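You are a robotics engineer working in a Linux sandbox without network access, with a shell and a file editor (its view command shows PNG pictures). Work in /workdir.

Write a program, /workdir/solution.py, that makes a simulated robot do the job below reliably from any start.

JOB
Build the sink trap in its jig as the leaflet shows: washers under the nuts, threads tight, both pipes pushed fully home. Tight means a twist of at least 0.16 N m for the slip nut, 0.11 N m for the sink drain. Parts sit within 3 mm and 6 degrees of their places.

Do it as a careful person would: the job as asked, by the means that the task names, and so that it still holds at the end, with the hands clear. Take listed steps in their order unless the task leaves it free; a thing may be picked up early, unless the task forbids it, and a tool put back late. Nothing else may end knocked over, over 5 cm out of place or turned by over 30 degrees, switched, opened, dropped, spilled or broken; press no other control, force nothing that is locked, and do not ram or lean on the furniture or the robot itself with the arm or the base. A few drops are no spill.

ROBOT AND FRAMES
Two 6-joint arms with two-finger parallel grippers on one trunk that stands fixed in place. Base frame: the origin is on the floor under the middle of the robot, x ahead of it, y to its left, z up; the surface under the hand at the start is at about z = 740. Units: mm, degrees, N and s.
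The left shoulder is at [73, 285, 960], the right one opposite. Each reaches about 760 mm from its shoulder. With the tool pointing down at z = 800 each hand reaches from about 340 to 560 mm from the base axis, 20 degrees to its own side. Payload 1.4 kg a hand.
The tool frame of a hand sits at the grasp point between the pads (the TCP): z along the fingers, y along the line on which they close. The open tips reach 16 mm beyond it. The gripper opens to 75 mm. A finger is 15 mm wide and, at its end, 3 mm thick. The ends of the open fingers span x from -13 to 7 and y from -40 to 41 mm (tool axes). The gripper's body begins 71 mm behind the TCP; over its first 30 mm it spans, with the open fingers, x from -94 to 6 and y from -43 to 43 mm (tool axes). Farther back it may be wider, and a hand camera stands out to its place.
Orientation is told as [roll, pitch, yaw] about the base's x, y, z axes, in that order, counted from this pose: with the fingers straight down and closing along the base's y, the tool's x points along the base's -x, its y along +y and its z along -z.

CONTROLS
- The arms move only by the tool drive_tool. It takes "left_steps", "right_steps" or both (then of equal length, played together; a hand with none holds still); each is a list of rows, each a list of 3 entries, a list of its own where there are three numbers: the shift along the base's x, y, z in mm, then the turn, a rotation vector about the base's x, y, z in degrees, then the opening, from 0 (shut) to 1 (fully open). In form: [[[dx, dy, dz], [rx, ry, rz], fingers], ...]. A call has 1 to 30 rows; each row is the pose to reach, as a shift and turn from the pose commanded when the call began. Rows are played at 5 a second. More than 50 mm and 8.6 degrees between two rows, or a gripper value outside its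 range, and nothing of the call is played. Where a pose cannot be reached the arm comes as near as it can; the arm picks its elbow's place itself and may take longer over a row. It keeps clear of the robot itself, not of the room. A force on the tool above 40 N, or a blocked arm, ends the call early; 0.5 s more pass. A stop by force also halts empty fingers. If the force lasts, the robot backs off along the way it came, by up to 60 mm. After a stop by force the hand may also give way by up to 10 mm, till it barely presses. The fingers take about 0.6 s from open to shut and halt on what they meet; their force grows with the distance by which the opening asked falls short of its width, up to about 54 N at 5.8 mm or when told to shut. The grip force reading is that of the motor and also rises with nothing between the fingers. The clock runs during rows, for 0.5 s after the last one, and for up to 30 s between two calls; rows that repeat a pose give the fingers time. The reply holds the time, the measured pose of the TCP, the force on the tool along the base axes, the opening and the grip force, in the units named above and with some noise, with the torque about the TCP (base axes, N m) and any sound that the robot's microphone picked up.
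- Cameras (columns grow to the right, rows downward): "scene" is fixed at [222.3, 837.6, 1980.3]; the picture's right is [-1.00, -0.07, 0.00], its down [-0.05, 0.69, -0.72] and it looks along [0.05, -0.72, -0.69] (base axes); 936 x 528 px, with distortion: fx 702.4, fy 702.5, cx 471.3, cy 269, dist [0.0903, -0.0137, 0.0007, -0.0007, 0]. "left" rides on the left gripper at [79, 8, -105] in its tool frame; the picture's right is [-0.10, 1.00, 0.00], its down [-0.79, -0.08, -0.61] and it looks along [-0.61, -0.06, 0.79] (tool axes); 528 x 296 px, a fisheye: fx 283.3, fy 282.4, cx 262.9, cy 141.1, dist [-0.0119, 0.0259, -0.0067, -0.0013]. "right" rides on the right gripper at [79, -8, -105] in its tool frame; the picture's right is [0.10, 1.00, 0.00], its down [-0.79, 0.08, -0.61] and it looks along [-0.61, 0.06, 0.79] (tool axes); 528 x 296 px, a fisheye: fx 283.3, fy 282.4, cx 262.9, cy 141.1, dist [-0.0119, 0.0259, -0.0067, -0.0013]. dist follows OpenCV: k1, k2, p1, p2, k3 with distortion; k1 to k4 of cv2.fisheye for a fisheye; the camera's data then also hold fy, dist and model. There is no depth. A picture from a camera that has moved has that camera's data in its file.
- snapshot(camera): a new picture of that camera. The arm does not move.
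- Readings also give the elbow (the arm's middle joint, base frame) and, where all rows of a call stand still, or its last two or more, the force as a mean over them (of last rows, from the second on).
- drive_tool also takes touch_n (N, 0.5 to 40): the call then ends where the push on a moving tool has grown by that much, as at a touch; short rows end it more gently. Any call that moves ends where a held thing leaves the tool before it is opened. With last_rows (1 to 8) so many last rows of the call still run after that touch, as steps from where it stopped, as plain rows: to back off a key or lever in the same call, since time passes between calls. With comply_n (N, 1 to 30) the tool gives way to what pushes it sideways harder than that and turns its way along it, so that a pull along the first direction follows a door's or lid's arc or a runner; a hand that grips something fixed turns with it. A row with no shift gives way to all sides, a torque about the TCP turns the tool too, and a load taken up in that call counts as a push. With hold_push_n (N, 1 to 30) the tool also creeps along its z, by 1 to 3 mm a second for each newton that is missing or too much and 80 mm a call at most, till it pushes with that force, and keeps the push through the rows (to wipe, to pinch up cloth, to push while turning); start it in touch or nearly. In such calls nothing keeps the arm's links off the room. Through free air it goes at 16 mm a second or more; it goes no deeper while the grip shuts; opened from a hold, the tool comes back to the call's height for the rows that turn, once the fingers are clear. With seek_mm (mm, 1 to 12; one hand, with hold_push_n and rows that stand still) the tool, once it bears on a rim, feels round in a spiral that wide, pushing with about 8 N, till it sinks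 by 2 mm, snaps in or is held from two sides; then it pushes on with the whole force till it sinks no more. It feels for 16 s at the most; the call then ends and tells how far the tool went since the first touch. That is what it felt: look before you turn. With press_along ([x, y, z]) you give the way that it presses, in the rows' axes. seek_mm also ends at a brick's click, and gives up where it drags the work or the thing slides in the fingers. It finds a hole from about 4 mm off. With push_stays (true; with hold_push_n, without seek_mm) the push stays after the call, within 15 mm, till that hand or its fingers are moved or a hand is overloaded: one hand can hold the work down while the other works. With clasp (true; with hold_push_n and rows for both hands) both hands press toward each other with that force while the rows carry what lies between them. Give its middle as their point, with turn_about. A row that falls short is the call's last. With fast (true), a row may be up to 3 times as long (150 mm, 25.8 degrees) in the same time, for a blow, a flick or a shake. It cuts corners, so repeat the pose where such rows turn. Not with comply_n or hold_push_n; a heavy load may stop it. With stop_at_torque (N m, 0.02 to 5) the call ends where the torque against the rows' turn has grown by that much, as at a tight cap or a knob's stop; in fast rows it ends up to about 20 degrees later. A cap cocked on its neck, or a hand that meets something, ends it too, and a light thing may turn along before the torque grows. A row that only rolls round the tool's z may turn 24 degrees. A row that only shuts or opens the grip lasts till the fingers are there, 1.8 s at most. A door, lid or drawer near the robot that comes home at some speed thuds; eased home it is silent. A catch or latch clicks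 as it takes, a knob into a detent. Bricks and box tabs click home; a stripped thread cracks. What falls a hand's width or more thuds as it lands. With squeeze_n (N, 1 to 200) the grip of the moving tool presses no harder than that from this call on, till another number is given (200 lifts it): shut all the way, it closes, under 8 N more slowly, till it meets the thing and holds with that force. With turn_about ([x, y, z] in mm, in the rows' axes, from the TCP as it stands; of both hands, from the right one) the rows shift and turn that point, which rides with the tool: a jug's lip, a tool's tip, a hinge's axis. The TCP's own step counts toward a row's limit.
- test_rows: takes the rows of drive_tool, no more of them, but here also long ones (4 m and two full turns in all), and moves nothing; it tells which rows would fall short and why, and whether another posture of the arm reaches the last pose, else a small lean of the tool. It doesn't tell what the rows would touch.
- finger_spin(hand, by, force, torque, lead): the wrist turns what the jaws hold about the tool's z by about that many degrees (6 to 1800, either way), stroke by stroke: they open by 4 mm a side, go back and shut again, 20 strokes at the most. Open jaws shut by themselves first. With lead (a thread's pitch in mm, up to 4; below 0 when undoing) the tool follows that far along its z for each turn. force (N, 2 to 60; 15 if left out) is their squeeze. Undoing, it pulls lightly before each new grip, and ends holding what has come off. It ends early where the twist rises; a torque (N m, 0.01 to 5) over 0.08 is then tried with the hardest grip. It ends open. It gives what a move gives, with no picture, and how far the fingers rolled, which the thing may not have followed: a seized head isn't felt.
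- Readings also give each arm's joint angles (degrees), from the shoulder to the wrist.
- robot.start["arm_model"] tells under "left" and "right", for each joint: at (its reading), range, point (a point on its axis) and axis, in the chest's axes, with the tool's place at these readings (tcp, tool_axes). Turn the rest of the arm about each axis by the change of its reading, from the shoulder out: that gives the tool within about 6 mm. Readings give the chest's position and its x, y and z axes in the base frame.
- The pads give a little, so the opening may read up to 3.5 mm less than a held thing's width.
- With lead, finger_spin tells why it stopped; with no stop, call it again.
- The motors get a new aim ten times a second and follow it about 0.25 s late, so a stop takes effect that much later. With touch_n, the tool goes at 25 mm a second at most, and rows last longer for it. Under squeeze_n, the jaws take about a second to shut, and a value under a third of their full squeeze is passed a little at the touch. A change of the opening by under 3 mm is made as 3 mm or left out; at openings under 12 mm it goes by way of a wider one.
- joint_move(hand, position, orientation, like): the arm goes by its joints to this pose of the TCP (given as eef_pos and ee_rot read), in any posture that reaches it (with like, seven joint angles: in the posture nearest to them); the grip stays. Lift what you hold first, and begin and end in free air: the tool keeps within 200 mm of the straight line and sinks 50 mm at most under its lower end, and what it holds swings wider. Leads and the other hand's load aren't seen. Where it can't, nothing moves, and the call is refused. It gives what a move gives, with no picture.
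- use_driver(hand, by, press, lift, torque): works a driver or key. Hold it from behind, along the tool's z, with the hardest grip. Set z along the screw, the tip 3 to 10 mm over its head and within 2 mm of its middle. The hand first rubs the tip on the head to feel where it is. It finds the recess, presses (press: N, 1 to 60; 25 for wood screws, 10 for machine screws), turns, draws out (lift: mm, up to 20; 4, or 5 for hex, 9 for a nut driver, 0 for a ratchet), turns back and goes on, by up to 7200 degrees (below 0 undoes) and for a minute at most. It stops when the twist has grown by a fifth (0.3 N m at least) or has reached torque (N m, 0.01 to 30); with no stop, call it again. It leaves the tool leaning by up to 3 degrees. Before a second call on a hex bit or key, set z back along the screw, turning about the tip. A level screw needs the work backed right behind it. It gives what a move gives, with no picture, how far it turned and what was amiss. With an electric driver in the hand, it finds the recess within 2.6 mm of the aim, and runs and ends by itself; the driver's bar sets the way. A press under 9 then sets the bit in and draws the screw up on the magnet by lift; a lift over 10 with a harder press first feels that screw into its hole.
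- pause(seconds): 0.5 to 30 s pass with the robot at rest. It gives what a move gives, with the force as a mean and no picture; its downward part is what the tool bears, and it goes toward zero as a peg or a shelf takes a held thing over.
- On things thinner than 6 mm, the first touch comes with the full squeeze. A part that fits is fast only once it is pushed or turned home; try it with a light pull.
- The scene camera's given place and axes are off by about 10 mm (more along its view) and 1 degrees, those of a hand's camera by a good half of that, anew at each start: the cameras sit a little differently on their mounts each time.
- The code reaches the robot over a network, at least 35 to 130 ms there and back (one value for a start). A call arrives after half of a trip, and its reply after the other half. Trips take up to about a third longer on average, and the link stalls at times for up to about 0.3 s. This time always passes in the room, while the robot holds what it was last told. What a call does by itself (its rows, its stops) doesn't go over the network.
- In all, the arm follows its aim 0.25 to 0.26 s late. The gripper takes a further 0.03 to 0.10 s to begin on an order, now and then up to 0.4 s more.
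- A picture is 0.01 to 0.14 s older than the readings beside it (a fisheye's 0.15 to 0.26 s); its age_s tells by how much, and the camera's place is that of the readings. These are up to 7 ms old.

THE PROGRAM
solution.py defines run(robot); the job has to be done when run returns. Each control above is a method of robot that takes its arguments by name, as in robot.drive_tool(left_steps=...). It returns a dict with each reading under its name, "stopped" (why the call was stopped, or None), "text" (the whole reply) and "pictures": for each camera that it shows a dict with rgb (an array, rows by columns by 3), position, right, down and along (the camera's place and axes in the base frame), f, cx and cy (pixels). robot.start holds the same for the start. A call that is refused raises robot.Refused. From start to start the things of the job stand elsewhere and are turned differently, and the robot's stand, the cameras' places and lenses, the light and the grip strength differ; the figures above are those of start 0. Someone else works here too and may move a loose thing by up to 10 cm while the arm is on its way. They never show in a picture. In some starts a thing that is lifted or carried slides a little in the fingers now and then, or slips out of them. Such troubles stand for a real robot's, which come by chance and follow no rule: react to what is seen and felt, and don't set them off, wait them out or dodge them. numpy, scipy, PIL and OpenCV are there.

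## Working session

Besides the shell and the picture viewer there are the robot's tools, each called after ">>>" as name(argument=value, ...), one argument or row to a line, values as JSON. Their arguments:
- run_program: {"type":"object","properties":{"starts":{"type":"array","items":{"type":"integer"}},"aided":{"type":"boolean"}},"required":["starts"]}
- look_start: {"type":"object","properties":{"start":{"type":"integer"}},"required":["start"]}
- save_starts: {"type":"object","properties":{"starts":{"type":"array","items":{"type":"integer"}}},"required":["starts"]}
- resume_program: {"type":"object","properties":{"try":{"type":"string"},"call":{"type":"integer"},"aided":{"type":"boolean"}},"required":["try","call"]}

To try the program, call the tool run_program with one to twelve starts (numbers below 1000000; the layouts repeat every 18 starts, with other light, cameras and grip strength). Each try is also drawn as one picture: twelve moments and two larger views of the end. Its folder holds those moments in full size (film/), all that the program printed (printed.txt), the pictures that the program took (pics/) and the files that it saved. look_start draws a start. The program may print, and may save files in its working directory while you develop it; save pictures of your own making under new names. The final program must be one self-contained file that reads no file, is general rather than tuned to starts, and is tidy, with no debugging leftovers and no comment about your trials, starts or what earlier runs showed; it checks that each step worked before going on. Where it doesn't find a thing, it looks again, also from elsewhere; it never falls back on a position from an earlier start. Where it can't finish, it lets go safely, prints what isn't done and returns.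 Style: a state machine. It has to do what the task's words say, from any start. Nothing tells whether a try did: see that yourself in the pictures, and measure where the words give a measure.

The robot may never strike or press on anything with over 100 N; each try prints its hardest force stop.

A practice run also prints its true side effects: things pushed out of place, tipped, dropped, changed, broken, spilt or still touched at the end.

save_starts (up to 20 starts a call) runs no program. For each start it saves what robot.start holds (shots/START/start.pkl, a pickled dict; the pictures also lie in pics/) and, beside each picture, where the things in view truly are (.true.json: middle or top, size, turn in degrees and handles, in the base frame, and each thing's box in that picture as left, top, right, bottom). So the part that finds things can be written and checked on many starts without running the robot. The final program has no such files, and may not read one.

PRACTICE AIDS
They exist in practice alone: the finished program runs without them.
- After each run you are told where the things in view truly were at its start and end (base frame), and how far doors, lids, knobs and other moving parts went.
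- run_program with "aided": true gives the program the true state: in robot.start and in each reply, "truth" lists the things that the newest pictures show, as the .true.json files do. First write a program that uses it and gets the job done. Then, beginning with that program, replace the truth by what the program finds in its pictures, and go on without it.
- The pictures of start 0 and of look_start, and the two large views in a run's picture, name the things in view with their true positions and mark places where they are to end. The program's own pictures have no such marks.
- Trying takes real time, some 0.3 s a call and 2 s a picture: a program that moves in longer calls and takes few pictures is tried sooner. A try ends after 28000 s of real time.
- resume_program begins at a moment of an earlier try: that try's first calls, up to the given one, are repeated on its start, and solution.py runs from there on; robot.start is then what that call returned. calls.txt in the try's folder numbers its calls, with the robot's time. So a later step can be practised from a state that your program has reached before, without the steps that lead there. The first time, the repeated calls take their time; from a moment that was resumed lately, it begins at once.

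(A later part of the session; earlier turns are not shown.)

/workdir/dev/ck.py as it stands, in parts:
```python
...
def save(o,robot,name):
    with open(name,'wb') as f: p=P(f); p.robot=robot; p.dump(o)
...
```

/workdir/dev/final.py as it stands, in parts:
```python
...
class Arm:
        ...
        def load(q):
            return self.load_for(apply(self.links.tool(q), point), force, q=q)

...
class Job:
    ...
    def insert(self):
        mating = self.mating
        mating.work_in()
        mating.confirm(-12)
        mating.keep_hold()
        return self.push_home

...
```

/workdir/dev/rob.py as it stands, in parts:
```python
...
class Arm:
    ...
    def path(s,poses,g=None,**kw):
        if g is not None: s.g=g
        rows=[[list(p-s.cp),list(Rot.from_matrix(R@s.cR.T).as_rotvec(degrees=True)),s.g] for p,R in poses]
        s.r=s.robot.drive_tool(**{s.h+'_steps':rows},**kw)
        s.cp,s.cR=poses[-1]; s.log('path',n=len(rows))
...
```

View /tmp/l217.png

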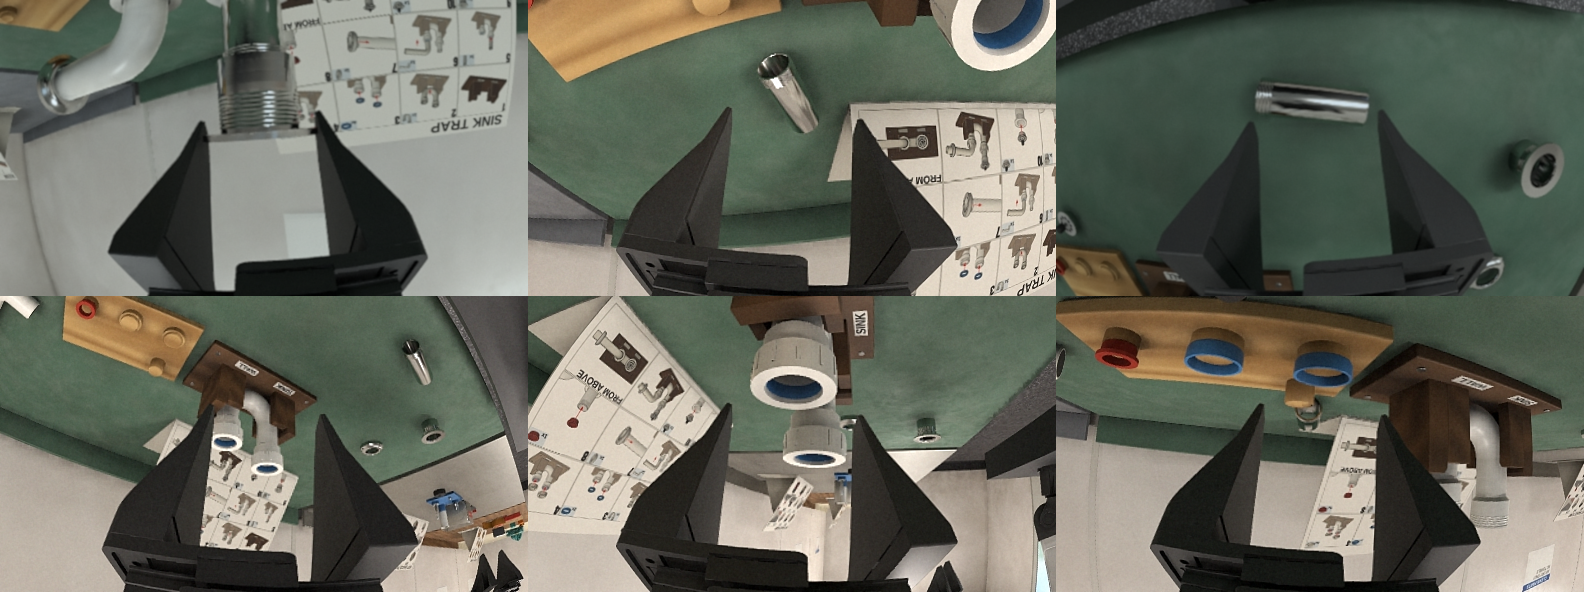

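```bash
cd /workdir; cat > dev/sheet.py <<'E'
import sys,glob,os
from PIL import Image, ImageDraw
def pics(run):
    return sorted(glob.glob('/workdir/runs/%s/pics/*.png'%run),key=lambda s:int(os.path.basename(s).split('_')[0]))
def sheet(fs,out,cols=3,scale=1.0):
    w,h=int(528*scale),int(296*scale)
    W=Image.new('RGB',(w*cols,h*((len(fs)+cols-1)//cols)))
    for i,f in enumerate(fs):
        im=Image.open(f).convert('RGB').resize((w,h)); ImageDraw.Draw(im).text((3,3),os.path.basename(f),fill=(255,255,0))
        W.paste(im,(w*(i%cols),h*(i//cols)))
    W.save(out)
if __name__=='__main__':
    fs=pics(sys.argv[1]); fs=eval('fs[%s]'%sys.argv[2])
    sheet(fs,'/tmp/sheet.png',int(sys.argv[3]) if len(sys.argv)>3 else 3,float(sys.argv[4]) if len(sys.argv)>4 else 1.0)
E
python dev/sheet.py 079_start217 "-12::2" 3 0.8; for r in runs/077_*; do echo $r $(grep -c "STATE inspect" $r/log.txt); done; sed -n '/STATE inspect strainer/,$p' runs/077_start181/log.txt | cut -c1-250 | head -120
```

```text
runs/077_start180 0
runs/077_start181 7
runs/077_start182 5
runs/077_start183 4
runs/077_start184 4
runs/077_start185 7
runs/077_start186 7
runs/077_start187 6
runs/077_start188 4
runs/077_start189 4
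runs/077_start190 0
runs/077_start191 5
2090 STATE inspect strainer t=3566 cpu=397
2092 #gauge r jig 0.91/420 bend 0.88/81 washer 0.00/2 washer 0.00/3 nut 0.79/78 nut 0.82/80 tailpiece 0.53/19 arm 0.74/99 flange 0.24/71 gasket 0.00/0 drain 0.88/101 strainer 0.81/57 drift [ 0.  -0.  -0.   0.1  0.   0.1] arm [ 0.   0.  -0.  -0.   0. 
2092 #watched 1 [-0.3  0.1  0.4 -0.6  0.2  0.4]
2094 #gauge r jig 0.93/54 bend 0.90/31 washer 0.00/2 washer 0.00/3 nut 0.68/44 nut 0.79/96 tailpiece 0.78/23 arm 0.91/89 flange 0.45/55 gasket 0.00/0 drain 0.86/147 strainer 0.85/84 drift [-0.  -0.   0.   0.   0.1 -0. ] arm [ 0.  -0.  -0.   0.   0.  
2094 #watched 2 [-0.3  0.1  0.4 -0.6  0.2  0.2]
2094 EXAMINED wall arm -0.4 0.4 0.6 bend [ 4.3  1.4  0.3  2.1 -4.  -0.3] arm 507 -130 887 y-91 t4
2096 #gauge r jig 0.95/449 bend 0.95/129 washer 0.00/0 washer 0.00/0 nut 0.68/47 nut 0.89/85 tailpiece 0.00/0 arm 0.91/120 flange 0.23/106 gasket 0.00/0 drain 0.00/4 strainer 0.00/0 drift [-0.   0.1  0.  -0.   0.  -0.1] bend [ 0.5 -0.3 -0.  -0.1  0.2
2096 #watched 1 [ 4.6  1.   0.3  1.9 -3.8 -0.4]
2099 #gauge r jig 0.92/447 bend 0.97/121 washer 0.00/1 washer 0.00/0 nut 0.79/76 nut 0.79/42 tailpiece 0.50/16 arm 1.00/24 flange 0.00/0 gasket 0.00/0 drain 0.72/69 strainer 0.62/37 drift [-0.1 -0.   0.2 -0.1 -0.  -0.1] bend [-0.4  0.1 -0.1 -0.3 -0.4
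2099 #watched 2 [ 4.6  1.   0.2  1.7 -4.2 -0.5]
2099 EXAMINED trap bend -0.0 0.8 4.5 bend [ 4.6  1.   0.2  1.7 -4.2 -0.5] bend 510 -25 817 y-90 t4
2099 STATE stand_upright trap bend t=3587 cpu=399
2099 lean [3.91 1.66]
2099 grasp 365.47 right 61.46 58 0
2103 #gauge r jig 0.00/0 bend 0.00/0 washer 0.00/0 washer 0.00/0 nut 0.00/0 nut 0.00/0 tailpiece 0.50/18 arm 1.00/46 flange 0.95/56 gasket 0.00/0 drain 0.69/156 strainer 0.89/83 drift [ 0.  -0.  -0.1 -0.4  0.   0.2] drain [-0.   0.   0.  -0.1  0.  -0
2106 #gauge r jig 0.00/0 bend 0.00/0 washer 0.00/0 washer 0.00/0 nut 0.00/0 nut 0.00/0 tailpiece 0.59/27 arm 0.91/53 flange 0.97/34 gasket 0.00/0 drain 0.72/155 strainer 0.62/68 drift [-0.1 -0.   0.   0.1 -0.  -0.2] drain [-0. -0.  0. -0.  0. -0.] ta
2108 #gauge r jig 0.00/0 bend 0.00/0 washer 0.00/0 washer 0.00/0 nut 0.00/7 nut 0.00/0 tailpiece 0.63/43 arm 0.87/67 flange 0.92/12 gasket 0.00/0 drain 0.67/174 strainer 0.47/64 drift [ 0.  -0.  -0.1 -0.2 -0.   0.1] drain [-0.  -0.   0.1 -0.  -0.  -0
2108 shove 18.82 0.0 [ -0.8 -18.8   5.8   4.1  -0.4   0.1]
2109 shove 16.93 0.0 [ -2.1 -16.9   5.6   2.2  -0.5   1.5]
2110 shove 12.94 0.0 [  1.  -13.    4.2   3.3  -0.9   2. ]
2111 shove 5.9 0.0 [-4.1 -5.7  3.2  2.3 -0.9  3.5]
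2112 shove 4.59 0.0 [-2.3 -4.5  3.6  2.9 -1.4  3.4]
2113 shove 4.83 0.0 [-0.  -4.8  4.5  3.3 -1.7  3.3]
2114 shove -1.65 0.25 [-1.2  1.7  2.6  3.5 -2.   3.8]
2119 #gauge r jig 0.00/0 bend 0.00/0 washer 0.00/0 washer 0.00/0 nut 0.00/6 nut 0.00/0 tailpiece 0.35/34 arm 1.00/51 flange 0.48/54 gasket 0.00/0 drain 0.58/152 strainer 0.57/61 drift [-0.   0.2  0.1 -0.2  0.2 -0.3] drain [ 0.   0.   0.1 -0.1 -0.  -0
2119 STATE inspect trap bend t=3614 cpu=403
2122 #gauge r jig 0.94/94 bend 0.91/35 washer 0.00/4 washer 0.00/3 nut 0.65/68 nut 0.73/96 tailpiece 0.84/25 arm 0.85/111 flange 0.39/90 gasket 0.00/0 drain 0.66/145 strainer 0.66/82 drift [-0.  -0.1 -0.   0.2 -0.   0.3] arm [ 0.  -0.  -0.   0.   0.1
2122 #watched 1 [-0.3  0.1  0.4 -0.6  0.3 -0.2]
2124 #gauge r jig 0.91/448 bend 0.91/79 washer 0.00/1 washer 0.00/2 nut 0.78/40 nut 0.80/66 tailpiece 0.00/3 arm 0.70/111 flange 0.17/52 gasket 0.00/0 drain 0.00/0 strainer 0.00/0 drift [ 0.  -0.   0.   0.1 -0.   0. ] arm [-0.   0.  -0.  -0.   0.   0
2124 #watched 2 [-0.3  0.1  0.4 -0.6  0.3  0. ]
2124 EXAMINED wall arm -0.4 0.4 0.6 bend [-2.1  0.2  0.1  0.7  2.3 -0.6] arm 508 -137 875 y-91 t2
2126 #gauge r jig 0.96/430 bend 0.97/158 washer 0.00/1 washer 0.00/0 nut 0.69/96 nut 0.84/85 tailpiece 0.46/37 arm 0.96/105 flange 0.41/95 gasket 0.00/0 drain 0.54/46 strainer 0.00/0 drift [-0.   0.   0.1  0.   0.  -0. ] bend [-0.2 -0.1 -0.1 -0.2 -0.
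2126 #watched 1 [-2.3 -0.   0.   0.5  2.2 -0.7]
2128 #gauge r jig 0.91/427 bend 0.97/120 washer 0.00/1 washer 0.00/0 nut 0.84/82 nut 0.87/78 tailpiece 0.80/20 arm 0.89/65 flange 0.77/77 gasket 0.00/0 drain 0.58/48 strainer 0.00/5 drift [ 0.1 -0.1  0.1  0.1  0.1  0.1] bend [-0.3  0.3 -0.1 -0.2 -0.1
2128 #watched 2 [-2.5  0.1 -0.   0.4  2.1 -0.8]
2128 EXAMINED trap bend 0.1 0.5 2.3 bend [-2.5  0.1 -0.   0.4  2.1 -0.8] bend 510 -25 817 y-90 t2
2128 STATE stand_upright trap bend t=3636 cpu=406
2128 lean [-2.37  0.4 ]
2128 grasp 357.5 right 52.1 58 0
2132 #gauge r jig 0.00/0 bend 0.00/0 washer 0.00/0 washer 0.00/0 nut 0.00/0 nut 0.00/0 tailpiece 0.67/18 arm 0.87/52 flange 0.96/68 gasket 0.00/0 drain 0.84/168 strainer 0.91/91 drift [ 0.  -0.1 -0.1  0.  -0.   0.2] drain [-0.  0.  0. -0.  0. -0.] ta
2134 #gauge r jig 0.00/0 bend 0.00/0 washer 0.00/0 washer 0.00/0 nut 0.00/7 nut 0.00/0 tailpiece 0.44/27 arm 0.82/66 flange 0.82/51 gasket 0.00/0 drain 0.77/186 strainer 0.88/97 drift [ 0.  -0.  -0.   0.1 -0.1 -0. ] drain [-0.  -0.   0.1 -0.   0.  -0
2136 #gauge r jig 0.00/0 bend 0.00/0 washer 0.00/0 washer 0.00/0 nut 0.53/19 nut 0.00/0 tailpiece 0.69/39 arm 0.88/88 flange 0.93/29 gasket 0.00/0 drain 0.69/189 strainer 0.85/79 drift [ 0.   0.  -0.  -0.1  0.   0.1] drain [-0.  -0.  -0.  -0.  -0.  -
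2136 shove 16.38 0.0 [ 2.  16.3  0.1 -2.7 -0.1  0.2]
2137 shove 13.99 0.0 [-0.5 14.  11.4 -1.2 -0.6 -1. ]
2138 shove 11.77 0.0 [-2.4 11.9  5.9 -1.8  0.3 -1. ]
2139 shove 8.63 0.0 [-0.3  8.6  5.8 -1.9  0.3 -1.5]
2140 shove 4.66 0.0 [ 0.1  4.7  3.6 -2.3  0.8 -1.8]
2141 shove 1.75 0.0 [ 1.2  1.7  2.9 -2.5  1.  -2.1]
2142 shove 2.06 0.0 [-1.2  2.1  2.1 -2.8  1.4 -1.9]
2143 shove 2.61 0.25 [-1.3  2.7  2.  -2.4  1.4 -2.1]
2144 shove 2.04 0.5 [-0.8  2.1  1.8 -2.4  1.4 -2.2]
2145 shove -0.8 0.75 [-0.3 -0.8  1.9 -2.9  1.3 -2.7]
2150 #gauge r jig 0.00/0 bend 0.00/0 washer 0.00/0 washer 0.00/0 nut 0.00/0 nut 0.00/0 tailpiece 0.52/21 arm 0.88/64 flange 0.90/50 gasket 0.00/0 drain 0.83/171 strainer 0.84/91 drift [ 0.  -0.   0.   0.2 -0.   0.1] drain [-0.  -0.   0.  -0.   0.  -0
2150 STATE inspect trap bend t=3664 cpu=410
2153 #gauge r jig 0.94/455 bend 0.91/100 washer 0.00/1 washer 0.00/1 nut 0.69/64 nut 0.84/70 tailpiece 1.00/10 arm 0.95/108 flange 0.34/47 gasket 0.00/0 drain 0.00/0 strainer 0.00/0 drift [ 0.   0.1  0.  -0.1  0.  -0.1] arm [ 0.  -0.  -0.   0.  -0.  
2153 #watched 1 [-0.3  0.1  0.4 -0.6  0.2  0.3]
2155 #gauge r jig 0.93/70 bend 0.96/28 washer 0.00/1 washer 0.00/2 nut 0.24/21 nut 0.74/97 tailpiece 0.92/13 arm 0.92/105 flange 0.51/92 gasket 0.00/0 drain 0.74/154 strainer 0.74/86 drift [-0.  -0.1 -0.   0.1  0.  -0.1] arm [ 0.  -0.  -0.   0.   0.1
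2155 #watched 2 [-0.3  0.1  0.4 -0.6  0.3  0.3]
2155 EXAMINED wall arm -0.4 0.4 0.7 bend [ 0.3  1.1 -0.2  1.4 -0.2 -0.5] arm 508 -135 879 y-90 t1
2157 #gauge r jig 0.97/413 bend 0.94/148 washer 0.00/0 washer 0.00/1 nut 0.63/97 nut 0.82/100 tailpiece 0.56/32 arm 0.93/119 flange 0.20/102 gasket 0.00/0 drain 0.64/50 strainer 0.00/0 drift [-0.   0.   0.  -0.1  0.  -0.1] bend [ 0.3 -0.3 -0.  -0.2  
2157 #watched 1 [ 0.3  0.6 -0.2  1.2  0.1 -0.4]
2159 #gauge r jig 0.91/454 bend 0.95/142 washer 0.00/1 washer 0.00/0 nut 0.93/67 nut 0.90/83 tailpiece 0.50/24 arm 0.98/53 flange 0.00/0 gasket 0.00/0 drain 0.31/51 strainer 0.00/5 drift [-0.  -0.   0.1 -0.   0.1 -0. ] bend [-0.1  0.1 -0.1 -0.3  0.1 
2159 #watched 2 [ 0.1  0.4 -0.3  1.   0.2 -0.5]
2159 EXAMINED trap bend 0.3 0.6 1.1 bend [ 0.1  0.4 -0.3  1.   0.2 -0.5] bend 510 -25 817 y-90 t1
2159 STATE stand_upright trap bend t=3685 cpu=411
2159 lean [-0.41  0.96]
2159 grasp 367.07 right 53.16 58 0
2165 #gauge r jig 0.00/0 bend 0.00/0 washer 0.00/0 washer 0.00/0 nut 0.00/0 nut 0.00/0 tailpiece 0.93/15 arm 0.00/0 flange 0.00/0 gasket 0.00/0 drain 0.75/169 strainer 0.78/90 drift [-0.1 -0.3 -0.1  0.6  0.   0.4] drain [-0.   0.  -0.  -0.   0.   0.1
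2167 #gauge r jig 0.00/0 bend 0.00/0 washer 0.00/0 washer 0.00/0 nut 1.00/8 nut 0.00/0 tailpiece 0.85/26 arm 0.00/0 flange 0.00/0 gasket 0.00/0 drain 0.78/192 strainer 0.68/97 drift [-0.1 -0.  -0.   0.   0.3 -0.1] drain [-0.   0.  -0.1  0.   0.   0.1
2169 #gauge r jig 0.00/0 bend 0.00/0 washer 0.00/0 washer 0.00/0 nut 0.67/21 nut 0.00/0 tailpiece 0.92/39 arm 0.00/0 flange 0.00/0 gasket 0.00/0 drain 0.57/184 strainer 0.60/80 drift [-0.1 -0.   0.   0.1 -0.   0.1] drain [ 0.   0.   0.1 -0.   0.   0.
2169 shove 9.16 0.0 [9.3 3.4 0.6 0.7 1.1 0.7]
2170 shove 6.48 0.0 [ 6.5 -0.7  3.3  0.1  2.   0.5]
2171 shove -2.47 0.0 [-2.1  9.5  2.1 -0.2  1.8  2.5]
2176 #gauge r jig 0.00/0 bend 0.00/0 washer 0.00/1 washer 0.00/0 nut 0.67/18 nut 0.00/0 tailpiece 1.00/29 arm 0.00/0 flange 0.00/0 gasket 0.00/0 drain 0.71/165 strainer 0.91/82 drift [-0.  -0.1  0.   0.3 -0.1 -0.1] drain [-0.   0.  -0.   0.   0.   0.
2176 STATE inspect trap bend t=3712 cpu=416
2178 #gauge r jig 0.92/331 bend 0.81/53 washer 0.00/1 washer 0.00/2 nut 0.85/66 nut 0.85/54 tailpiece 0.61/18 arm 0.96/139 flange 0.25/105 gasket 0.00/0 drain 0.86/86 strainer 0.74/53 drift [ 0.1 -0.   0.  -0.1 -0.   0.1] arm [ 0.   0.   0.  -0.1  0.
2178 #watched 1 [-0.3  0.1  0.4 -0.6  0.3 -0. ]
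2180 #gauge r jig 0.90/315 bend 0.88/94 washer 0.00/2 washer 0.00/2 nut 0.75/79 nut 0.72/83 tailpiece 0.57/21 arm 0.68/94 flange 0.22/58 gasket 0.00/0 drain 0.86/103 strainer 0.79/58 drift [ 0.   0.  -0.  -0.1 -0.1 -0. ] arm [ 0.  -0.  -0.   0.   0. 
2180 #watched 2 [-0.3  0.1  0.4 -0.6  0.3 -0.2]
2180 EXAMINED wall arm -0.4 0.4 0.7 bend [-0.3 -0.8 -0.3 -0.9  0.8 -0.2] arm 512 -136 877 y-90 t2
2182 #gauge r jig 0.97/419 bend 0.97/153 washer 0.00/1 washer 0.00/0 nut 0.81/93 nut 0.78/93 tailpiece 0.65/43 arm 0.89/96 flange 0.22/106 gasket 0.00/0 drain 0.72/40 strainer 0.00/0 drift [-0.1  0.   0.  -0.1 -0.1 -0.2] bend [-0.1 -0.2  0.2 -0.2  0.
2182 #watched 1 [-0.6 -1.2 -0.2 -1.1  0.9 -0.4]
2184 #gauge r jig 0.95/444 bend 0.97/142 washer 0.00/0 washer 0.00/0 nut 0.78/63 nut 0.85/85 tailpiece 0.84/19 arm 0.95/57 flange 0.00/0 gasket 0.00/0 drain 0.57/40 strainer 0.00/1 drift [ 0.  -0.1  0.1  0.  -0.1 -0.1] bend [-0.3  0.1 -0.  -0.4  0.  
2184 #watched 2 [-0.8 -1.4 -0.2 -1.4  0.9 -0.7]
2184 EXAMINED trap bend 0.2 0.1 1.8 bend [-0.8 -1.4 -0.2 -1.4  0.9 -0.7] bend 510 -25 817 y-90 t2
2184 STATE stand_upright trap bend t=3732 cpu=419
2184 lean [-1.16 -1.43]
2184 grasp 352.77 right 57.98 58 0
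2188 #gauge r jig 0.00/0 bend 0.00/0 washer 0.00/0 washer 0.00/0 nut 0.00/0 nut 0.00/0 tailpiece 0.67/9 arm 1.00/41 flange 0.93/54 gasket 0.00/0 drain 0.76/158 strainer 0.71/87 drift [ 0.  -0.1 -0.1 -0.3  0.1  0.3] drain [-0. -0.  0. -0. -0. -0.] tai
2190 #gauge r jig 0.00/0 bend 0.00/0 washer 0.00/0 washer 0.00/0 nut 0.00/0 nut 0.00/0 tailpiece 0.64/28 arm 0.86/59 flange 0.67/33 gasket 0.00/0 drain 0.68/157 strainer 0.48/69 drift [-0.  0.  0.  0.  0.  0.] drain [-0. -0.  0.  0.  0. -0.] tailpiec
2192 #gauge r jig 0.00/0 bend 0.00/0 washer 0.00/0 washer 0.00/0 nut 0.00/11 nut 0.00/0 tailpiece 0.68/56 arm 0.99/76 flange 0.67/18 gasket 0.00/0 drain 0.68/168 strainer 0.44/66 drift [-0.1  0.1 -0.1 -0.2 -0.1 -0.1] drain [-0.   0.   0.2 -0.  -0.  -
2192 shove 14.62 0.0 [ 1.6 14.6  2.  -1.7 -0.7  0.4]
2193 shove 10.2 0.0 [ 0.1 10.2 -0.2 -1.7 -0.3 -1.1]
2194 shove 5.54 0.0 [ 1.   5.5  3.5 -1.8 -0.2 -1.5]
2195 shove 3.71 0.0 [-0.3  3.7  2.1 -1.9  0.4 -2. ]
2196 shove 2.72 0.0 [ 0.4  2.7  2.5 -1.8  0.3 -2.1]
2197 shove 0.7 0.0 [ 0.3  0.7  1.5 -2.1  0.6 -2.3]
2198 shove 0.61 0.0 [ 0.2  0.6  1.5 -2.2  0.6 -2.3]
2199 shove 1.32 0.25 [-0.3  1.3  1.3 -2.1  0.6 -2.3]
2200 shove 1.46 0.5 [-0.4  1.5  1.4 -2.2  0.6 -2.2]
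2201 shove 0.57 0.75 [ 0.1  0.6  1.4 -2.2  0.6 -2.4]
2202 shove 0.78 1.0 [-0.   0.8  1.3 -2.3  0.6 -2.4]
2203 shove 0.58 1.25 [-0.8  0.6  1.1 -2.4  0.7 -2.4]
2204 shove -0.07 1.5 [-1.  -0.   0.6 -3.2  0.8 -1.9]
2209 #gauge r jig 0.00/0 bend 0.00/0 washer 0.00/0 washer 0.00/0 nut 0.00/0 nut 0.00/0 tailpiece 0.78/32 arm 0.99/67 flange 0.92/52 gasket 0.00/0 drain 0.64/157 strainer 0.91/65 drift [ 0.1 -0.1  0.1  0.3  0.   0.2] drain [-0.   0.   0.1 -0.   0.  -0
2209 STATE inspect trap bend t=3765 cpu=427
2212 #gauge r jig 0.97/120 bend 0.85/95 washer 0.00/2 washer 0.00/2 nut 0.67/91 nut 0.88/91 tailpiece 0.83/24 arm 0.87/98 flange 0.32/73 gasket 0.00/0 drain 0.81/120 strainer 0.75/68 drift [-0.  -0.   0.  -0.  -0.  -0.1] arm [ 0.  -0.  -0.   0.   0. 
2212 #watched 1 [-0.3  0.1  0.3 -0.6  0.3 -0.3]
2214 #gauge r jig 0.94/411 bend 0.92/63 washer 0.00/0 washer 0.00/2 nut 0.71/14 nut 0.86/71 tailpiece 0.00/0 arm 0.81/138 flange 0.08/72 gasket 0.00/0 drain 0.75/8 strainer 0.00/0 drift [ 0.  -0.1 -0.   0.1  0.1  0.1] arm [-0.   0.  -0.  -0.  -0.   0
2214 #watched 2 [-0.3  0.1  0.3 -0.6  0.3  0. ]
2214 EXAMINED wall arm -0.3 0.4 0.7 bend [ 1.2 -1.  -0.3 -1.2 -0.9  0. ] arm 512 -133 881 y-90 t2
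2216 #gauge r jig 0.97/466 bend 0.96/150 washer 0.00/0 washer 0.00/1 nut 0.85/72 nut 0.90/69 tailpiece 0.57/37 arm 0.88/93 flange 0.23/103 gasket 0.00/0 drain 0.60/30 strainer 0.00/0 drift [ 0.   0.   0.   0.1 -0.  -0.1] bend [-0.3 -0.2  0.  -0.2 -0.
2216 #watched 1 [ 1.  -1.3 -0.3 -1.3 -1.1 -0.3]
2219 #gauge r jig 0.93/434 bend 0.99/152 washer 0.00/0 washer 0.00/0 nut 0.74/74 nut 0.91/86 tailpiece 0.83/12 arm 0.96/69 flange 0.00/0 gasket 0.00/0 drain 0.00/0 strainer 0.00/0 drift [-0.1 -0.1  0.  -0.3 -0.1 -0.2] bend [-0.2 -0.  -0.  -0.1  0.2 -
2219 #watched 2 [ 0.6 -1.5 -0.3 -1.5 -1.  -0.5]
2219 EXAMINED trap bend 0.3 0.3 1.8 bend [ 0.6 -1.5 -0.3 -1.5 -1.  -0.5] bend 510 -25 817 y-90 t2
2219 STATE stand_upright trap bend t=3790 cpu=432
2219 lean [ 0.7  -1.48]
2219 grasp 385.33 left 75.54 58 0
2224 #gauge l jig 0.00/0 bend 0.00/0 washer 0.00/0 washer 0.00/0 nut 0.00/0 nut 0.00/0 tailpiece 0.88/33 arm 0.00/3 flange 0.95/20 gasket 0.00/0 drain 0.75/156 strainer 0.38/34 drift [ 0.1 -0.1  0.   0.3 -0.5  0.3] drain [ 0.  -0.  -0.3  0.   0.   0.
```

View /tmp/sheet.png

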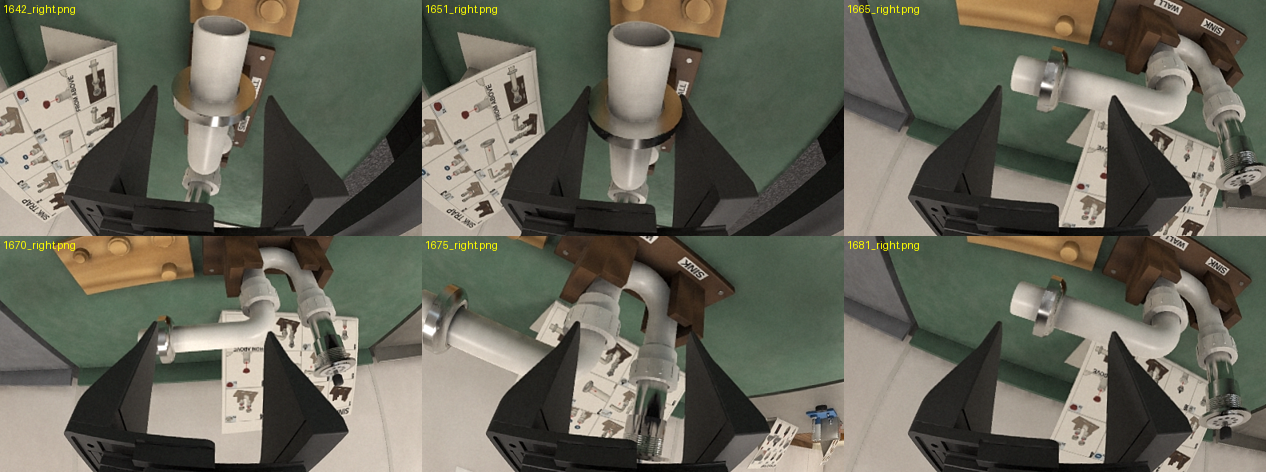

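```bash
cd /workdir; cat dev/rp.py; cat dev/t24.py; ls dev; python - <<'E'
import pickle,glob
f=sorted(glob.glob('/workdir/runs/077_start181/g/*.pkl'))[5]
import sys; sys.path.insert(0,'/workdir/dev')
try:
    d=pickle.load(open(f,'rb')); print(type(d), d.keys() if hasattr(d,'keys') else [type(x) for x in d])
except Exception as e: print(e)
E
```

```text
from plan0 import *
def replay(run,n,b,opening=75.):
    f=glob.glob('/workdir/runs/%s/pics/%d_*.json'%(run,n))[0]; d=json.load(open(f)); arm=b.arms['right' in f]
    d['rgb']=cv2.imread(f[:-4]+'png')[...,::-1].copy()
    C=Picture(d).told; T=C@inv(nominal_seat(arm.side)); arm.q=arm.links.joints(T); arm.command=arm.q+arm.bias; arm.opening=opening; arm.drift=np.zeros(6)
    p=HandPicture(d,arm); p.place(); b.label(p); return arm,p
if __name__=='__main__':
    job=Job(Mock()); b=job.bench; b.jig.pose=shift(560,25,740)@rot_z(-90); dr=b.part(DRAIN); ims=[]
    for run,ns in (('071_start113',((1233,45),(1235,22),(1238,8),(1242,0),(1254,45),(1255,22),(1257,8),(1267,0))),('071_start117',((166,45),(168,22),(171,8),(173,0)))):
      for n,back in ns:
        arm,p=replay(run,n,b); rim=apply(arm.tool(),np.array(PAD)+back*UP); guess=shift(rim-38*UP); dr.pose=guess
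        out=[]
        for reach in (20,45):
            s,T=locate(dr,guess,[p],[],reach,.25,b.chance); out.append('%d: %.2f %s'%(reach,s,(apply(inv(arm.tool()),apply(T,38*UP))-PAD-back*UP).round(0)))
        b.look=lambda a:p; g=Gauge(b,arm,dr,LOOSE); s=g.look()[dr]
        m=silhouette_match(p,dr,inv(arm.tool()@arm.seat)@dr.pose,[],2)[0]
        print(n,out,'gauge %.2f'%s,(apply(inv(arm.tool()),apply(dr.pose,38*UP))-PAD-back*UP).round(0),'match %.2f'%m)
from ck import *
import re
from multiprocessing import Pool
NOTES['gauge']=lambda *a:None
def one(s):
    d='/workdir/runs/077_start%d'%s; out=[]; L=open(d+'/log.txt').read().split('\n'); gs=sorted(int(os.path.basename(f)[:-4]) for f in glob.glob(d+'/g/*.pkl')); n_all=0
    cks=sorted((int(f.split('ck_')[1].split('_')[0]),f) for f in glob.glob(d+'/ck_*.pkl'))
    for c,f in cks:
        if not re.search('bring|insert|set_on|drop_in|slide_on',f): continue
        job,_=restore(f); b=job.bench; arm=b.holder(job.part)
        if arm is None or not b.parts[0].done: continue
        if 'bring' in f: g=Gauge(b,arm,job.part.base); arm.drift=arm.drift*0
        else: g=job.mating.gauge
        end=min([k for k,_ in cks if k>c]+[9999])
        for n in [n for n in gs if c<n<=end][:1 if 'bring' in f else 2]:
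            pic,_=pickle.load(open(d+'/g/%d.pkl'%n,'rb')); pic.arm=arm; arm.q=pic.q; arm.command=pic.q+pic.lead; pic.place(); b.look=lambda a:pic
            ev=[]; NOTES['rolled']=lambda t,a,c,r:ev.append((round(a,2),round(c,2),round(r,1))); g.look(False); n_all+=1
            if ev:
                later=[l.split()[0]+':'+l.split()[-1] for l in L if ' look depth' in l and int(l.split()[0])>=n][:6]
                out.append('%d %s %s %d %s now %.1f; logged %s'%(s,job.part.name,f.split('_',3)[-1][:-4],n,[tuple(map(float,e)) for e in ev],b.parts[0].deviation()[4],' '.join(later)))
    return out,n_all
with Pool(4) as p:
    r=p.map(one,range(180,192))
print(sum(n for _,n in r)); print('\n'.join(l for o,_ in r for l in o))
__pycache__
a.txt
arm1.py
arm2.py
b.txt
brief.sh
build.py
cache0.pkl
cache1.pkl
cache10.pkl
cache11.pkl
cache12.pkl
cache13.pkl
cache14.pkl
cache15.pkl
cache16.pkl
cache17.pkl
cache2.pkl
cache3.pkl
cache4.pkl
cache5.pkl
cache6.pkl
cache7.pkl
cache8.pkl
cache9.pkl
cal7.pkl
cal7.py
cal8.py
cem0.py
cem1.py
ck.py
col0.py
core.py
dev_solution.py
dim1.py
ed.py
exp.py
f.sh
final.py
find0.py
find1.py
fing.pkl
fing0.py
fing1.py
g.py
gz.py
head.txt
jig0.py
jig1.py
jig2.py
jigT.pkl
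jigT2.pkl
lag.txt
last.sh
leaf0.py
lib.py
log.txt
mem.py
mkb.py
ortho0.py
ov.py
ov0.png
ov1.png
ov2.png
parts1.py
plan0.py
plan15.pkl
plan17.pkl
plan2.pkl
plan7.pkl
plan9.pkl
rec.py
reg.py
rob.py
rp.py
sh.sh
sheet.py
states.py
survey0.py
t1.py
t10.py
t11.py
t12.py
t13.py
t14.py
t15.py
t16.py
t17.py
t18.py
t19.py
t2.py
t20.py
t21.py
t22.py
t23.py
t24.py
t25.py
t3.py
t4.py
t5.py
t6.py
t7.py
t8.py
t9.py
t_align.py
t_mock.py
t_path.py
tap0.py
thr.pkl
thr0.py
thumbs.py
tp.py
truth.py
v.png
v1.py
why.py
x_nut.py
<class 'tuple'> [<class 'core.HandPicture'>, <class 'list'>]
```

```bash
cd /workdir; cat dev/dev_solution.py; cat dev/notes.py 2>/dev/null | head -220
```

```text
import sys; sys.path.insert(0,'/workdir/dev')
from ck import *
def run(robot): drive(robot,until=lambda j,s:R[0].last.get('time',0)>4600)
```

```bash
cd /workdir; cat src/c_vision.py
```

```text
# ---------------------------------------------------------------- pictures and model fitting

class Picture:
    """One camera picture with its lens model and edge gradients."""

    def __init__(self, data):
        self.rgb = np.asarray(data['rgb'])
        self.height, self.width = self.rgb.shape[:2]
        self.focal = np.array([data['f'], data.get('fy', data['f'])], float)
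        self.centre = np.array([data['cx'], data['cy']], float)
        self.dist = np.array(data.get('dist', np.zeros(5)), float)
        self.fisheye = data.get('model') == 'fisheye'
        u, _, vt = np.linalg.svd(np.array([data['right'], data['down'], data['along']], float).T)
        self.told = shift(data['position'])
        self.told[:3, :3] = u @ vt
        self.pose = self.told
        self.free = np.zeros((self.height, self.width), bool)
        self.free[2:-2, 2:-2] = True

    def project(self, X):
        """Pixels of points given in the camera's frame."""
        k = self.dist
        if self.fisheye:
            r = np.hypot(X[..., 0], X[..., 1]) + 1e-9
            t = np.minimum(np.arctan2(r, X[..., 2]), 1.3)
            s = t * t
            scale = t * (1 + s * (k[0] + s * (k[1] + s * (k[2] + s * k[3])))) / r
            return X[..., :2] * scale[..., None] * self.focal + self.centre
        depth = np.maximum(X[..., 2], 0.4 * np.hypot(X[..., 0], X[..., 1]) + 1e-6)
        x, y = X[..., 0] / depth, X[..., 1] / depth
        s = x * x + y * y
        g = 1 + s * (k[0] + s * (k[1] + s * k[4]))
        return np.stack([x * g + 2 * k[2] * x * y + k[3] * (s + 2 * x * x),
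                         y * g + k[2] * (s + 2 * y * y) + 2 * k[3] * x * y], -1) * self.focal + self.centre

    def pixels(self, P):
        return self.project(apply(inv(self.pose), P))

    def rays(self, uv):
        """Directions, in the camera's frame, through pixels."""
        uv = np.asarray(uv, float)
        K = np.array([[self.focal[0], 0, self.centre[0]], [0, self.focal[1], self.centre[1]], [0, 0, 1]])
        undistort = cv2.fisheye.undistortPoints if self.fisheye else cv2.undistortPoints
        n = undistort(uv.reshape(-1, 1, 2), K, self.dist).reshape(uv.shape)
        return unit(np.concatenate([n, np.ones(n.shape[:-1] + (1,))], -1))

    def on_level(self, uv, z):
        ray = self.rays(uv) @ self.pose[:3, :3].T
        return self.pose[:3, 3] + ray * ((z - self.pose[2, 3]) / np.minimum(ray[..., 2], -0.02))[..., None]

    def shows(self, uv):
        i = np.round(uv).astype(int)
        return self.free[np.clip(i[..., 1], 0, self.height - 1), np.clip(i[..., 0], 0, self.width - 1)]

    def paint(self, image, corners, value):
        """Fill the place of a flat face, given in the camera's frame, in an image of this picture's size."""
        rim = np.linspace(corners, np.roll(corners, -1, 0), 7).swapaxes(0, 1).reshape(-1, 3)
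        cv2.fillPoly(image, [np.round(self.project(rim)).astype(np.int32)], value)

    @functools.lru_cache(maxsize=8)
    def gradients(self):
        """Slopes of brightness and of two colour contrasts, and the local brightness to scale them by."""
        rgb = self.rgb.astype(np.float32)
        grey = rgb.mean(2)
        colour = np.dstack([rgb[..., 0] - rgb[..., 1], 0.6 * (rgb[..., 2] - rgb[..., :2].mean(2))])
        layers = np.dstack([cv2.GaussianBlur(grey, (0, 0), 0.6), 1.6 * cv2.GaussianBlur(colour, (0, 0), 0.9)])
        return (cv2.Scharr(layers, -1, 1, 0) / 32, cv2.Scharr(layers, -1, 0, 1) / 32,
                cv2.GaussianBlur(grey, (0, 0), 4) + 0.3 * float(np.median(grey)) + 5)

    @functools.lru_cache(maxsize=2)
    def ridges(self):
        """For eight directions of the normal, how near each pixel is to a clear edge (0 to 1)."""
        gx, gy, level = self.gradients()
        pixels, maps = plane_grid(np.arange(self.width), np.arange(self.height), 0)[..., :2], []
        for c, s in np.float32(rot_z(22.5 * np.arange(8))[:, :2, 0]):
            edge = np.sqrt(np.maximum(np.sum((gx * c + gy * s) ** 2 - 2 * (gy * c - gx * s) ** 2, -1), 0))
            peak = edge >= np.maximum(sample(edge, pixels + (c, s)), sample(edge, pixels - (c, s)))
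            ridge = peak * np.clip((edge / level - 0.012) / 0.08, 0, 1) ** 0.7
            maps.append(np.max([share * cv2.dilate(ridge, cv2.getStructuringElement(cv2.MORPH_ELLIPSE, (size, size)))
                                for size, share in ((1, 1.0), (3, 0.7), (5, 0.35), (7, 0.15))], 0))
        return np.where(self.free, np.array(maps), np.float32(0.25))

    @functools.lru_cache(maxsize=4)
    def close_to(self, hue):
        return cv2.dilate((self.hues == hue).astype(np.float32), cv2.getStructuringElement(cv2.MORPH_ELLIPSE, (5, 5)))

    def edge_strength(self, uv, normal):
        """How strong an edge with these normals is at pixels uv (points by samples by 2)."""
        gx, gy, level = (sample(layer, uv) for layer in self.gradients())
        nx, ny = normal[:, 0, None, None], normal[:, 1, None, None]
        across, along = np.sum((gx * nx + gy * ny) ** 2, -1), np.sum((gy * nx - gx * ny) ** 2, -1)
        return np.sqrt(np.maximum(across - 2 * along, 0)), level


def plane_grid(xs, ys, z):
    x, y = np.meshgrid(xs, ys)
    return np.stack([x, y, np.full(x.shape, float(z))], -1)


def sample(image, uv):
    uv = uv.astype(np.float32)
    return cv2.remap(image, uv[..., 0], uv[..., 1], cv2.INTER_LINEAR, borderMode=cv2.BORDER_REPLICATE)


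class Outline:
    """The visible edges of a shape in one picture, to be matched with the picture's edges."""
    FAINT, CLEAR = 0.012, 0.05

    def __init__(self, picture, shape, T, others=(), spacing=3.0, mask=True):
        """T is the shape's pose in the camera's frame; others are (shape, pose in that frame)."""
        self.picture, self.hue = picture, shape.hue
        eye = inv(T)[:3, 3]
        P, along = shape.edges(eye, spacing * norm(eye - shape.middle) / picture.focal[0])
        uv = picture.project(apply(T, P))
        inside = np.all((uv > 2) & (uv < [picture.width - 3, picture.height - 3]), 1)
        self.masked = mask
        length = np.linalg.norm(np.cross(along, unit(eye - P)), axis=1)
        evenly = np.diff(np.floor(np.cumsum(np.minimum(1.2 * length, 1))), prepend=0) > 0
        keep = (picture.shows(uv) if mask else inside) & (length > 0.2) & evenly
        P, along = P[keep], along[keep]
        keep = ~shape.hides(P, eye)
        P, along = P[keep], along[keep]
        for other, U in others:
            keep = ~other.hides(apply(inv(U) @ T, P), inv(U)[:3, 3])
            P, along = P[keep], along[keep]
        self.points, self.along, self.count = P, along, len(P)

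    def projected(self, T):
        uv = self.picture.project(apply(T, self.points))
        d = unit(self.picture.project(apply(T, self.points + 0.1 * self.along)) - uv)
        return uv, np.stack([d[:, 1], -d[:, 0]], 1)

    def match_at(self, T, offsets):
        """Mean edge match (0 to 1) of the outline when shifted by each of the pixel offsets."""
        uv, normal = self.projected(T)
        every = max(1, self.count // 150)
        uv, normal = uv[::every, None] + offsets, normal[::every]
        strength, level = self.picture.edge_strength(uv, normal)
        match = np.clip((strength / level - 0.5 * self.FAINT) / self.CLEAR, 0, 1) ** 0.7
        return (np.where(self.picture.shows(uv), match, 0.15) if self.masked else match).mean(0)

    def search(self, T, doubt, chance):
        """The nudge of the shape, within about the covariance `doubt`, that best lays the outline on edges."""
        picture, every = self.picture, max(1, self.count // 80)
        P, normal = self.points[::every], self.projected(T)[1][::every]
        ridges = picture.ridges() * (1.0 if self.hue is None else picture.close_to(self.hue))
        direction = np.round(np.degrees(np.arctan2(normal[:, 1], normal[:, 0])) / 22.5).astype(int) % 8
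        motions = np.array([np.tile(e, (len(P), 1)) for e in np.eye(3)] + [np.radians(np.cross(e, P)) for e in np.eye(3)]) @ T[:3, :3].T
        X, prior = apply(T, P), np.linalg.inv(doubt)
        J = np.sum((picture.project(X + 0.01 * motions) - picture.project(X)) * normal, -1) * 100
        nudges = chance.multivariate_normal(np.zeros(6), 2 * doubt, 4000)
        for blur in (3.0, 1.6, 1.0, 0.6, 0.0):
            u, v = np.moveaxis(np.round(picture.project(X + np.tensordot(nudges, motions, 1))).astype(int), -1, 0)
            match = ridges[direction, v.clip(0, picture.height - 1), u.clip(0, picture.width - 1)].mean(1)
            best = nudges[np.argsort(0.005 * np.sum(nudges @ prior * nudges, 1) - match)[:int(10 + 30 * blur)]]
            if blur:
                scatter = np.linalg.inv((2 + 4 / blur) * prior + 3 * J @ J.T / (len(P) * blur ** 2))
                nudges = np.vstack([best, chance.choice(best, 1200) + chance.multivariate_normal(np.zeros(6), scatter, 1200)])
        return best[0]

    def seek(self, T, reach):
        """Find up to three picture edges near each outline point."""
        self.uv, self.normal = self.projected(T)
        steps = np.arange(-reach - 0.5, reach + 0.75, 0.5)
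        spots = self.uv[:, None] + self.normal[:, None] * steps[:, None]
        side = np.stack([-self.normal[:, 1], self.normal[:, 0]], 1)[:, None]
        s, level = self.picture.edge_strength(spots, self.normal)
        s = (s + sum(self.picture.edge_strength(spots + k * side, self.normal)[0] for k in (-1.2, 1.2))) / 3
        a, b, c = s[:, :-2], s[:, 1:-1], s[:, 2:]
        peak = np.where((b > a) & (b >= c), b / level[:, 1:-1], 0)
        if self.masked:
            peak *= self.picture.shows(spots[:, 1:-1])
        if self.hue is not None:
            peak *= sample(self.picture.close_to(self.hue), spots[:, 1:-1])
        place = steps[1:-1] + 0.25 * (c - a) / np.maximum(2 * b - a - c, 1e-6)
        best = np.argsort(-peak, 1)[:, :3]
        peak, self.found = np.take_along_axis(peak, best, 1), np.take_along_axis(place, best, 1)
        self.worth = np.clip((peak - self.FAINT) / self.CLEAR, 0, 1) ** 0.7 * (0.4 + 0.6 * peak / (peak[:, :1] + 1e-9))

    def errors(self, T, scale):
        """Distance of each point from its best edge, and the weight of that match."""
        moved = np.sum((self.picture.project(apply(T, self.points)) - self.uv) * self.normal, 1)
        error = moved[:, None] - self.found
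        weight = self.worth / (1 + (error / scale) ** 2) ** 2
        best = np.argmax(weight, 1)[:, None]
        return np.take_along_axis(error, best, 1)[:, 0], np.take_along_axis(weight, best, 1)[:, 0]

    def equations(self, T, scale):
        """Normal equations for a nudge of the shape in its own frame."""
        error, weight = self.errors(T, scale)
        X = apply(T, self.points)
        uv = self.picture.project(X)
        slope = np.stack([np.sum((self.picture.project(X + 0.01 * e) - uv) * self.normal, 1) for e in np.eye(3)], 1)
        slope = 100 * slope @ T[:3, :3]
        J = np.hstack([slope, np.radians(np.cross(self.points, slope))])
        weight = weight / (1.3 * max(scale, 1.0)) ** 2
        return J.T @ (J * weight[:, None]), J.T @ (error * weight)

    def support(self, T):
        """Share of the outline that lies on picture edges."""
        if self.count < 8:
            return 0.0
        self.seek(T, 2)
        error, weight = self.errors(T, 1.5)
        return float(np.mean((np.abs(error) < 1.2) & (weight > 0.1)))


def linearised(poses_of, x):
    """The poses for the numbers x, and how each pose is nudged by each number."""
    poses = np.array(poses_of(x))
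    return poses, np.stack([1e3 * as_nudge(inv(poses) @ np.array(poses_of(x + 1e-3 * e))) for e in np.eye(len(x))], -1)


def sought(poses_of, outlines, doubt, x, chance):
    """Numbers near x, within the covariance `doubt`, found by a wide search for each outline that is not None."""
    change = np.zeros(len(x))
    for outline, T, chain in zip(outlines, *linearised(poses_of, x)):
        if outline is not None and outline.count >= 20:
            own = chain @ doubt @ chain.T + 1e-4 * np.eye(6)
            change += doubt @ chain.T @ np.linalg.solve(own, outline.search(T, own, chance) - chain @ change)
    return x + change


def fit(poses_of, outlines, spread, stages, x=None):
    """Find the numbers x, expected within `spread` of zero, for which poses_of(x) lays the outlines on the edges.

    Returns x and its information matrix.
    """
    prior = np.diag(1.0 / np.square(spread)) if np.ndim(spread) == 1 else spread
    x = np.zeros(len(prior)) if x is None else np.array(x, float)
    H = prior
    for reach in stages:
        poses, chains = linearised(poses_of, x)
        used = [i for i, outline in enumerate(outlines) if outline.count >= 8]
        for i in used:
            outlines[i].seek(poses[i], reach)
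        for scale in (0.7 * reach, 0.5 * reach, 0.4 * reach):
            H, g = prior.copy(), prior @ x
            for i in used:
                A, b = outlines[i].equations(poses[i], scale)
                H += chains[i].T @ A @ chains[i]
                g += chains[i].T @ b
            x = x - np.linalg.solve(H, g)
            poses = poses_of(x)
    return x, H


def pixel_offsets(radius, step):
    line = np.arange(-int(radius / step), int(radius / step) + 1) * step
    offsets = np.stack(np.meshgrid(line, line), -1).reshape(-1, 2).astype(float)
    return offsets[np.hypot(*offsets.T) <= radius + 1e-6]


def slid(outline, T, radius, count=1):
    """The best poses, best first, that result from sliding the outline over the picture by up to `radius` pixels."""
    offsets = pixel_offsets(radius, 1.5)
    match = outline.match_at(T, offsets) * (1 - 0.2 * (np.hypot(*offsets.T) / radius) ** 2)
    middle = outline.picture.project(apply(T, outline.points.mean(0)))
    poses = []
    for _ in range(count):
        best = offsets[np.argmax(match)]
        match[np.hypot(*(offsets - best).T) < 5] = -1
        poses.append(swing(*outline.picture.rays(np.array([middle, middle + best]))) @ T)
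    return poses
```

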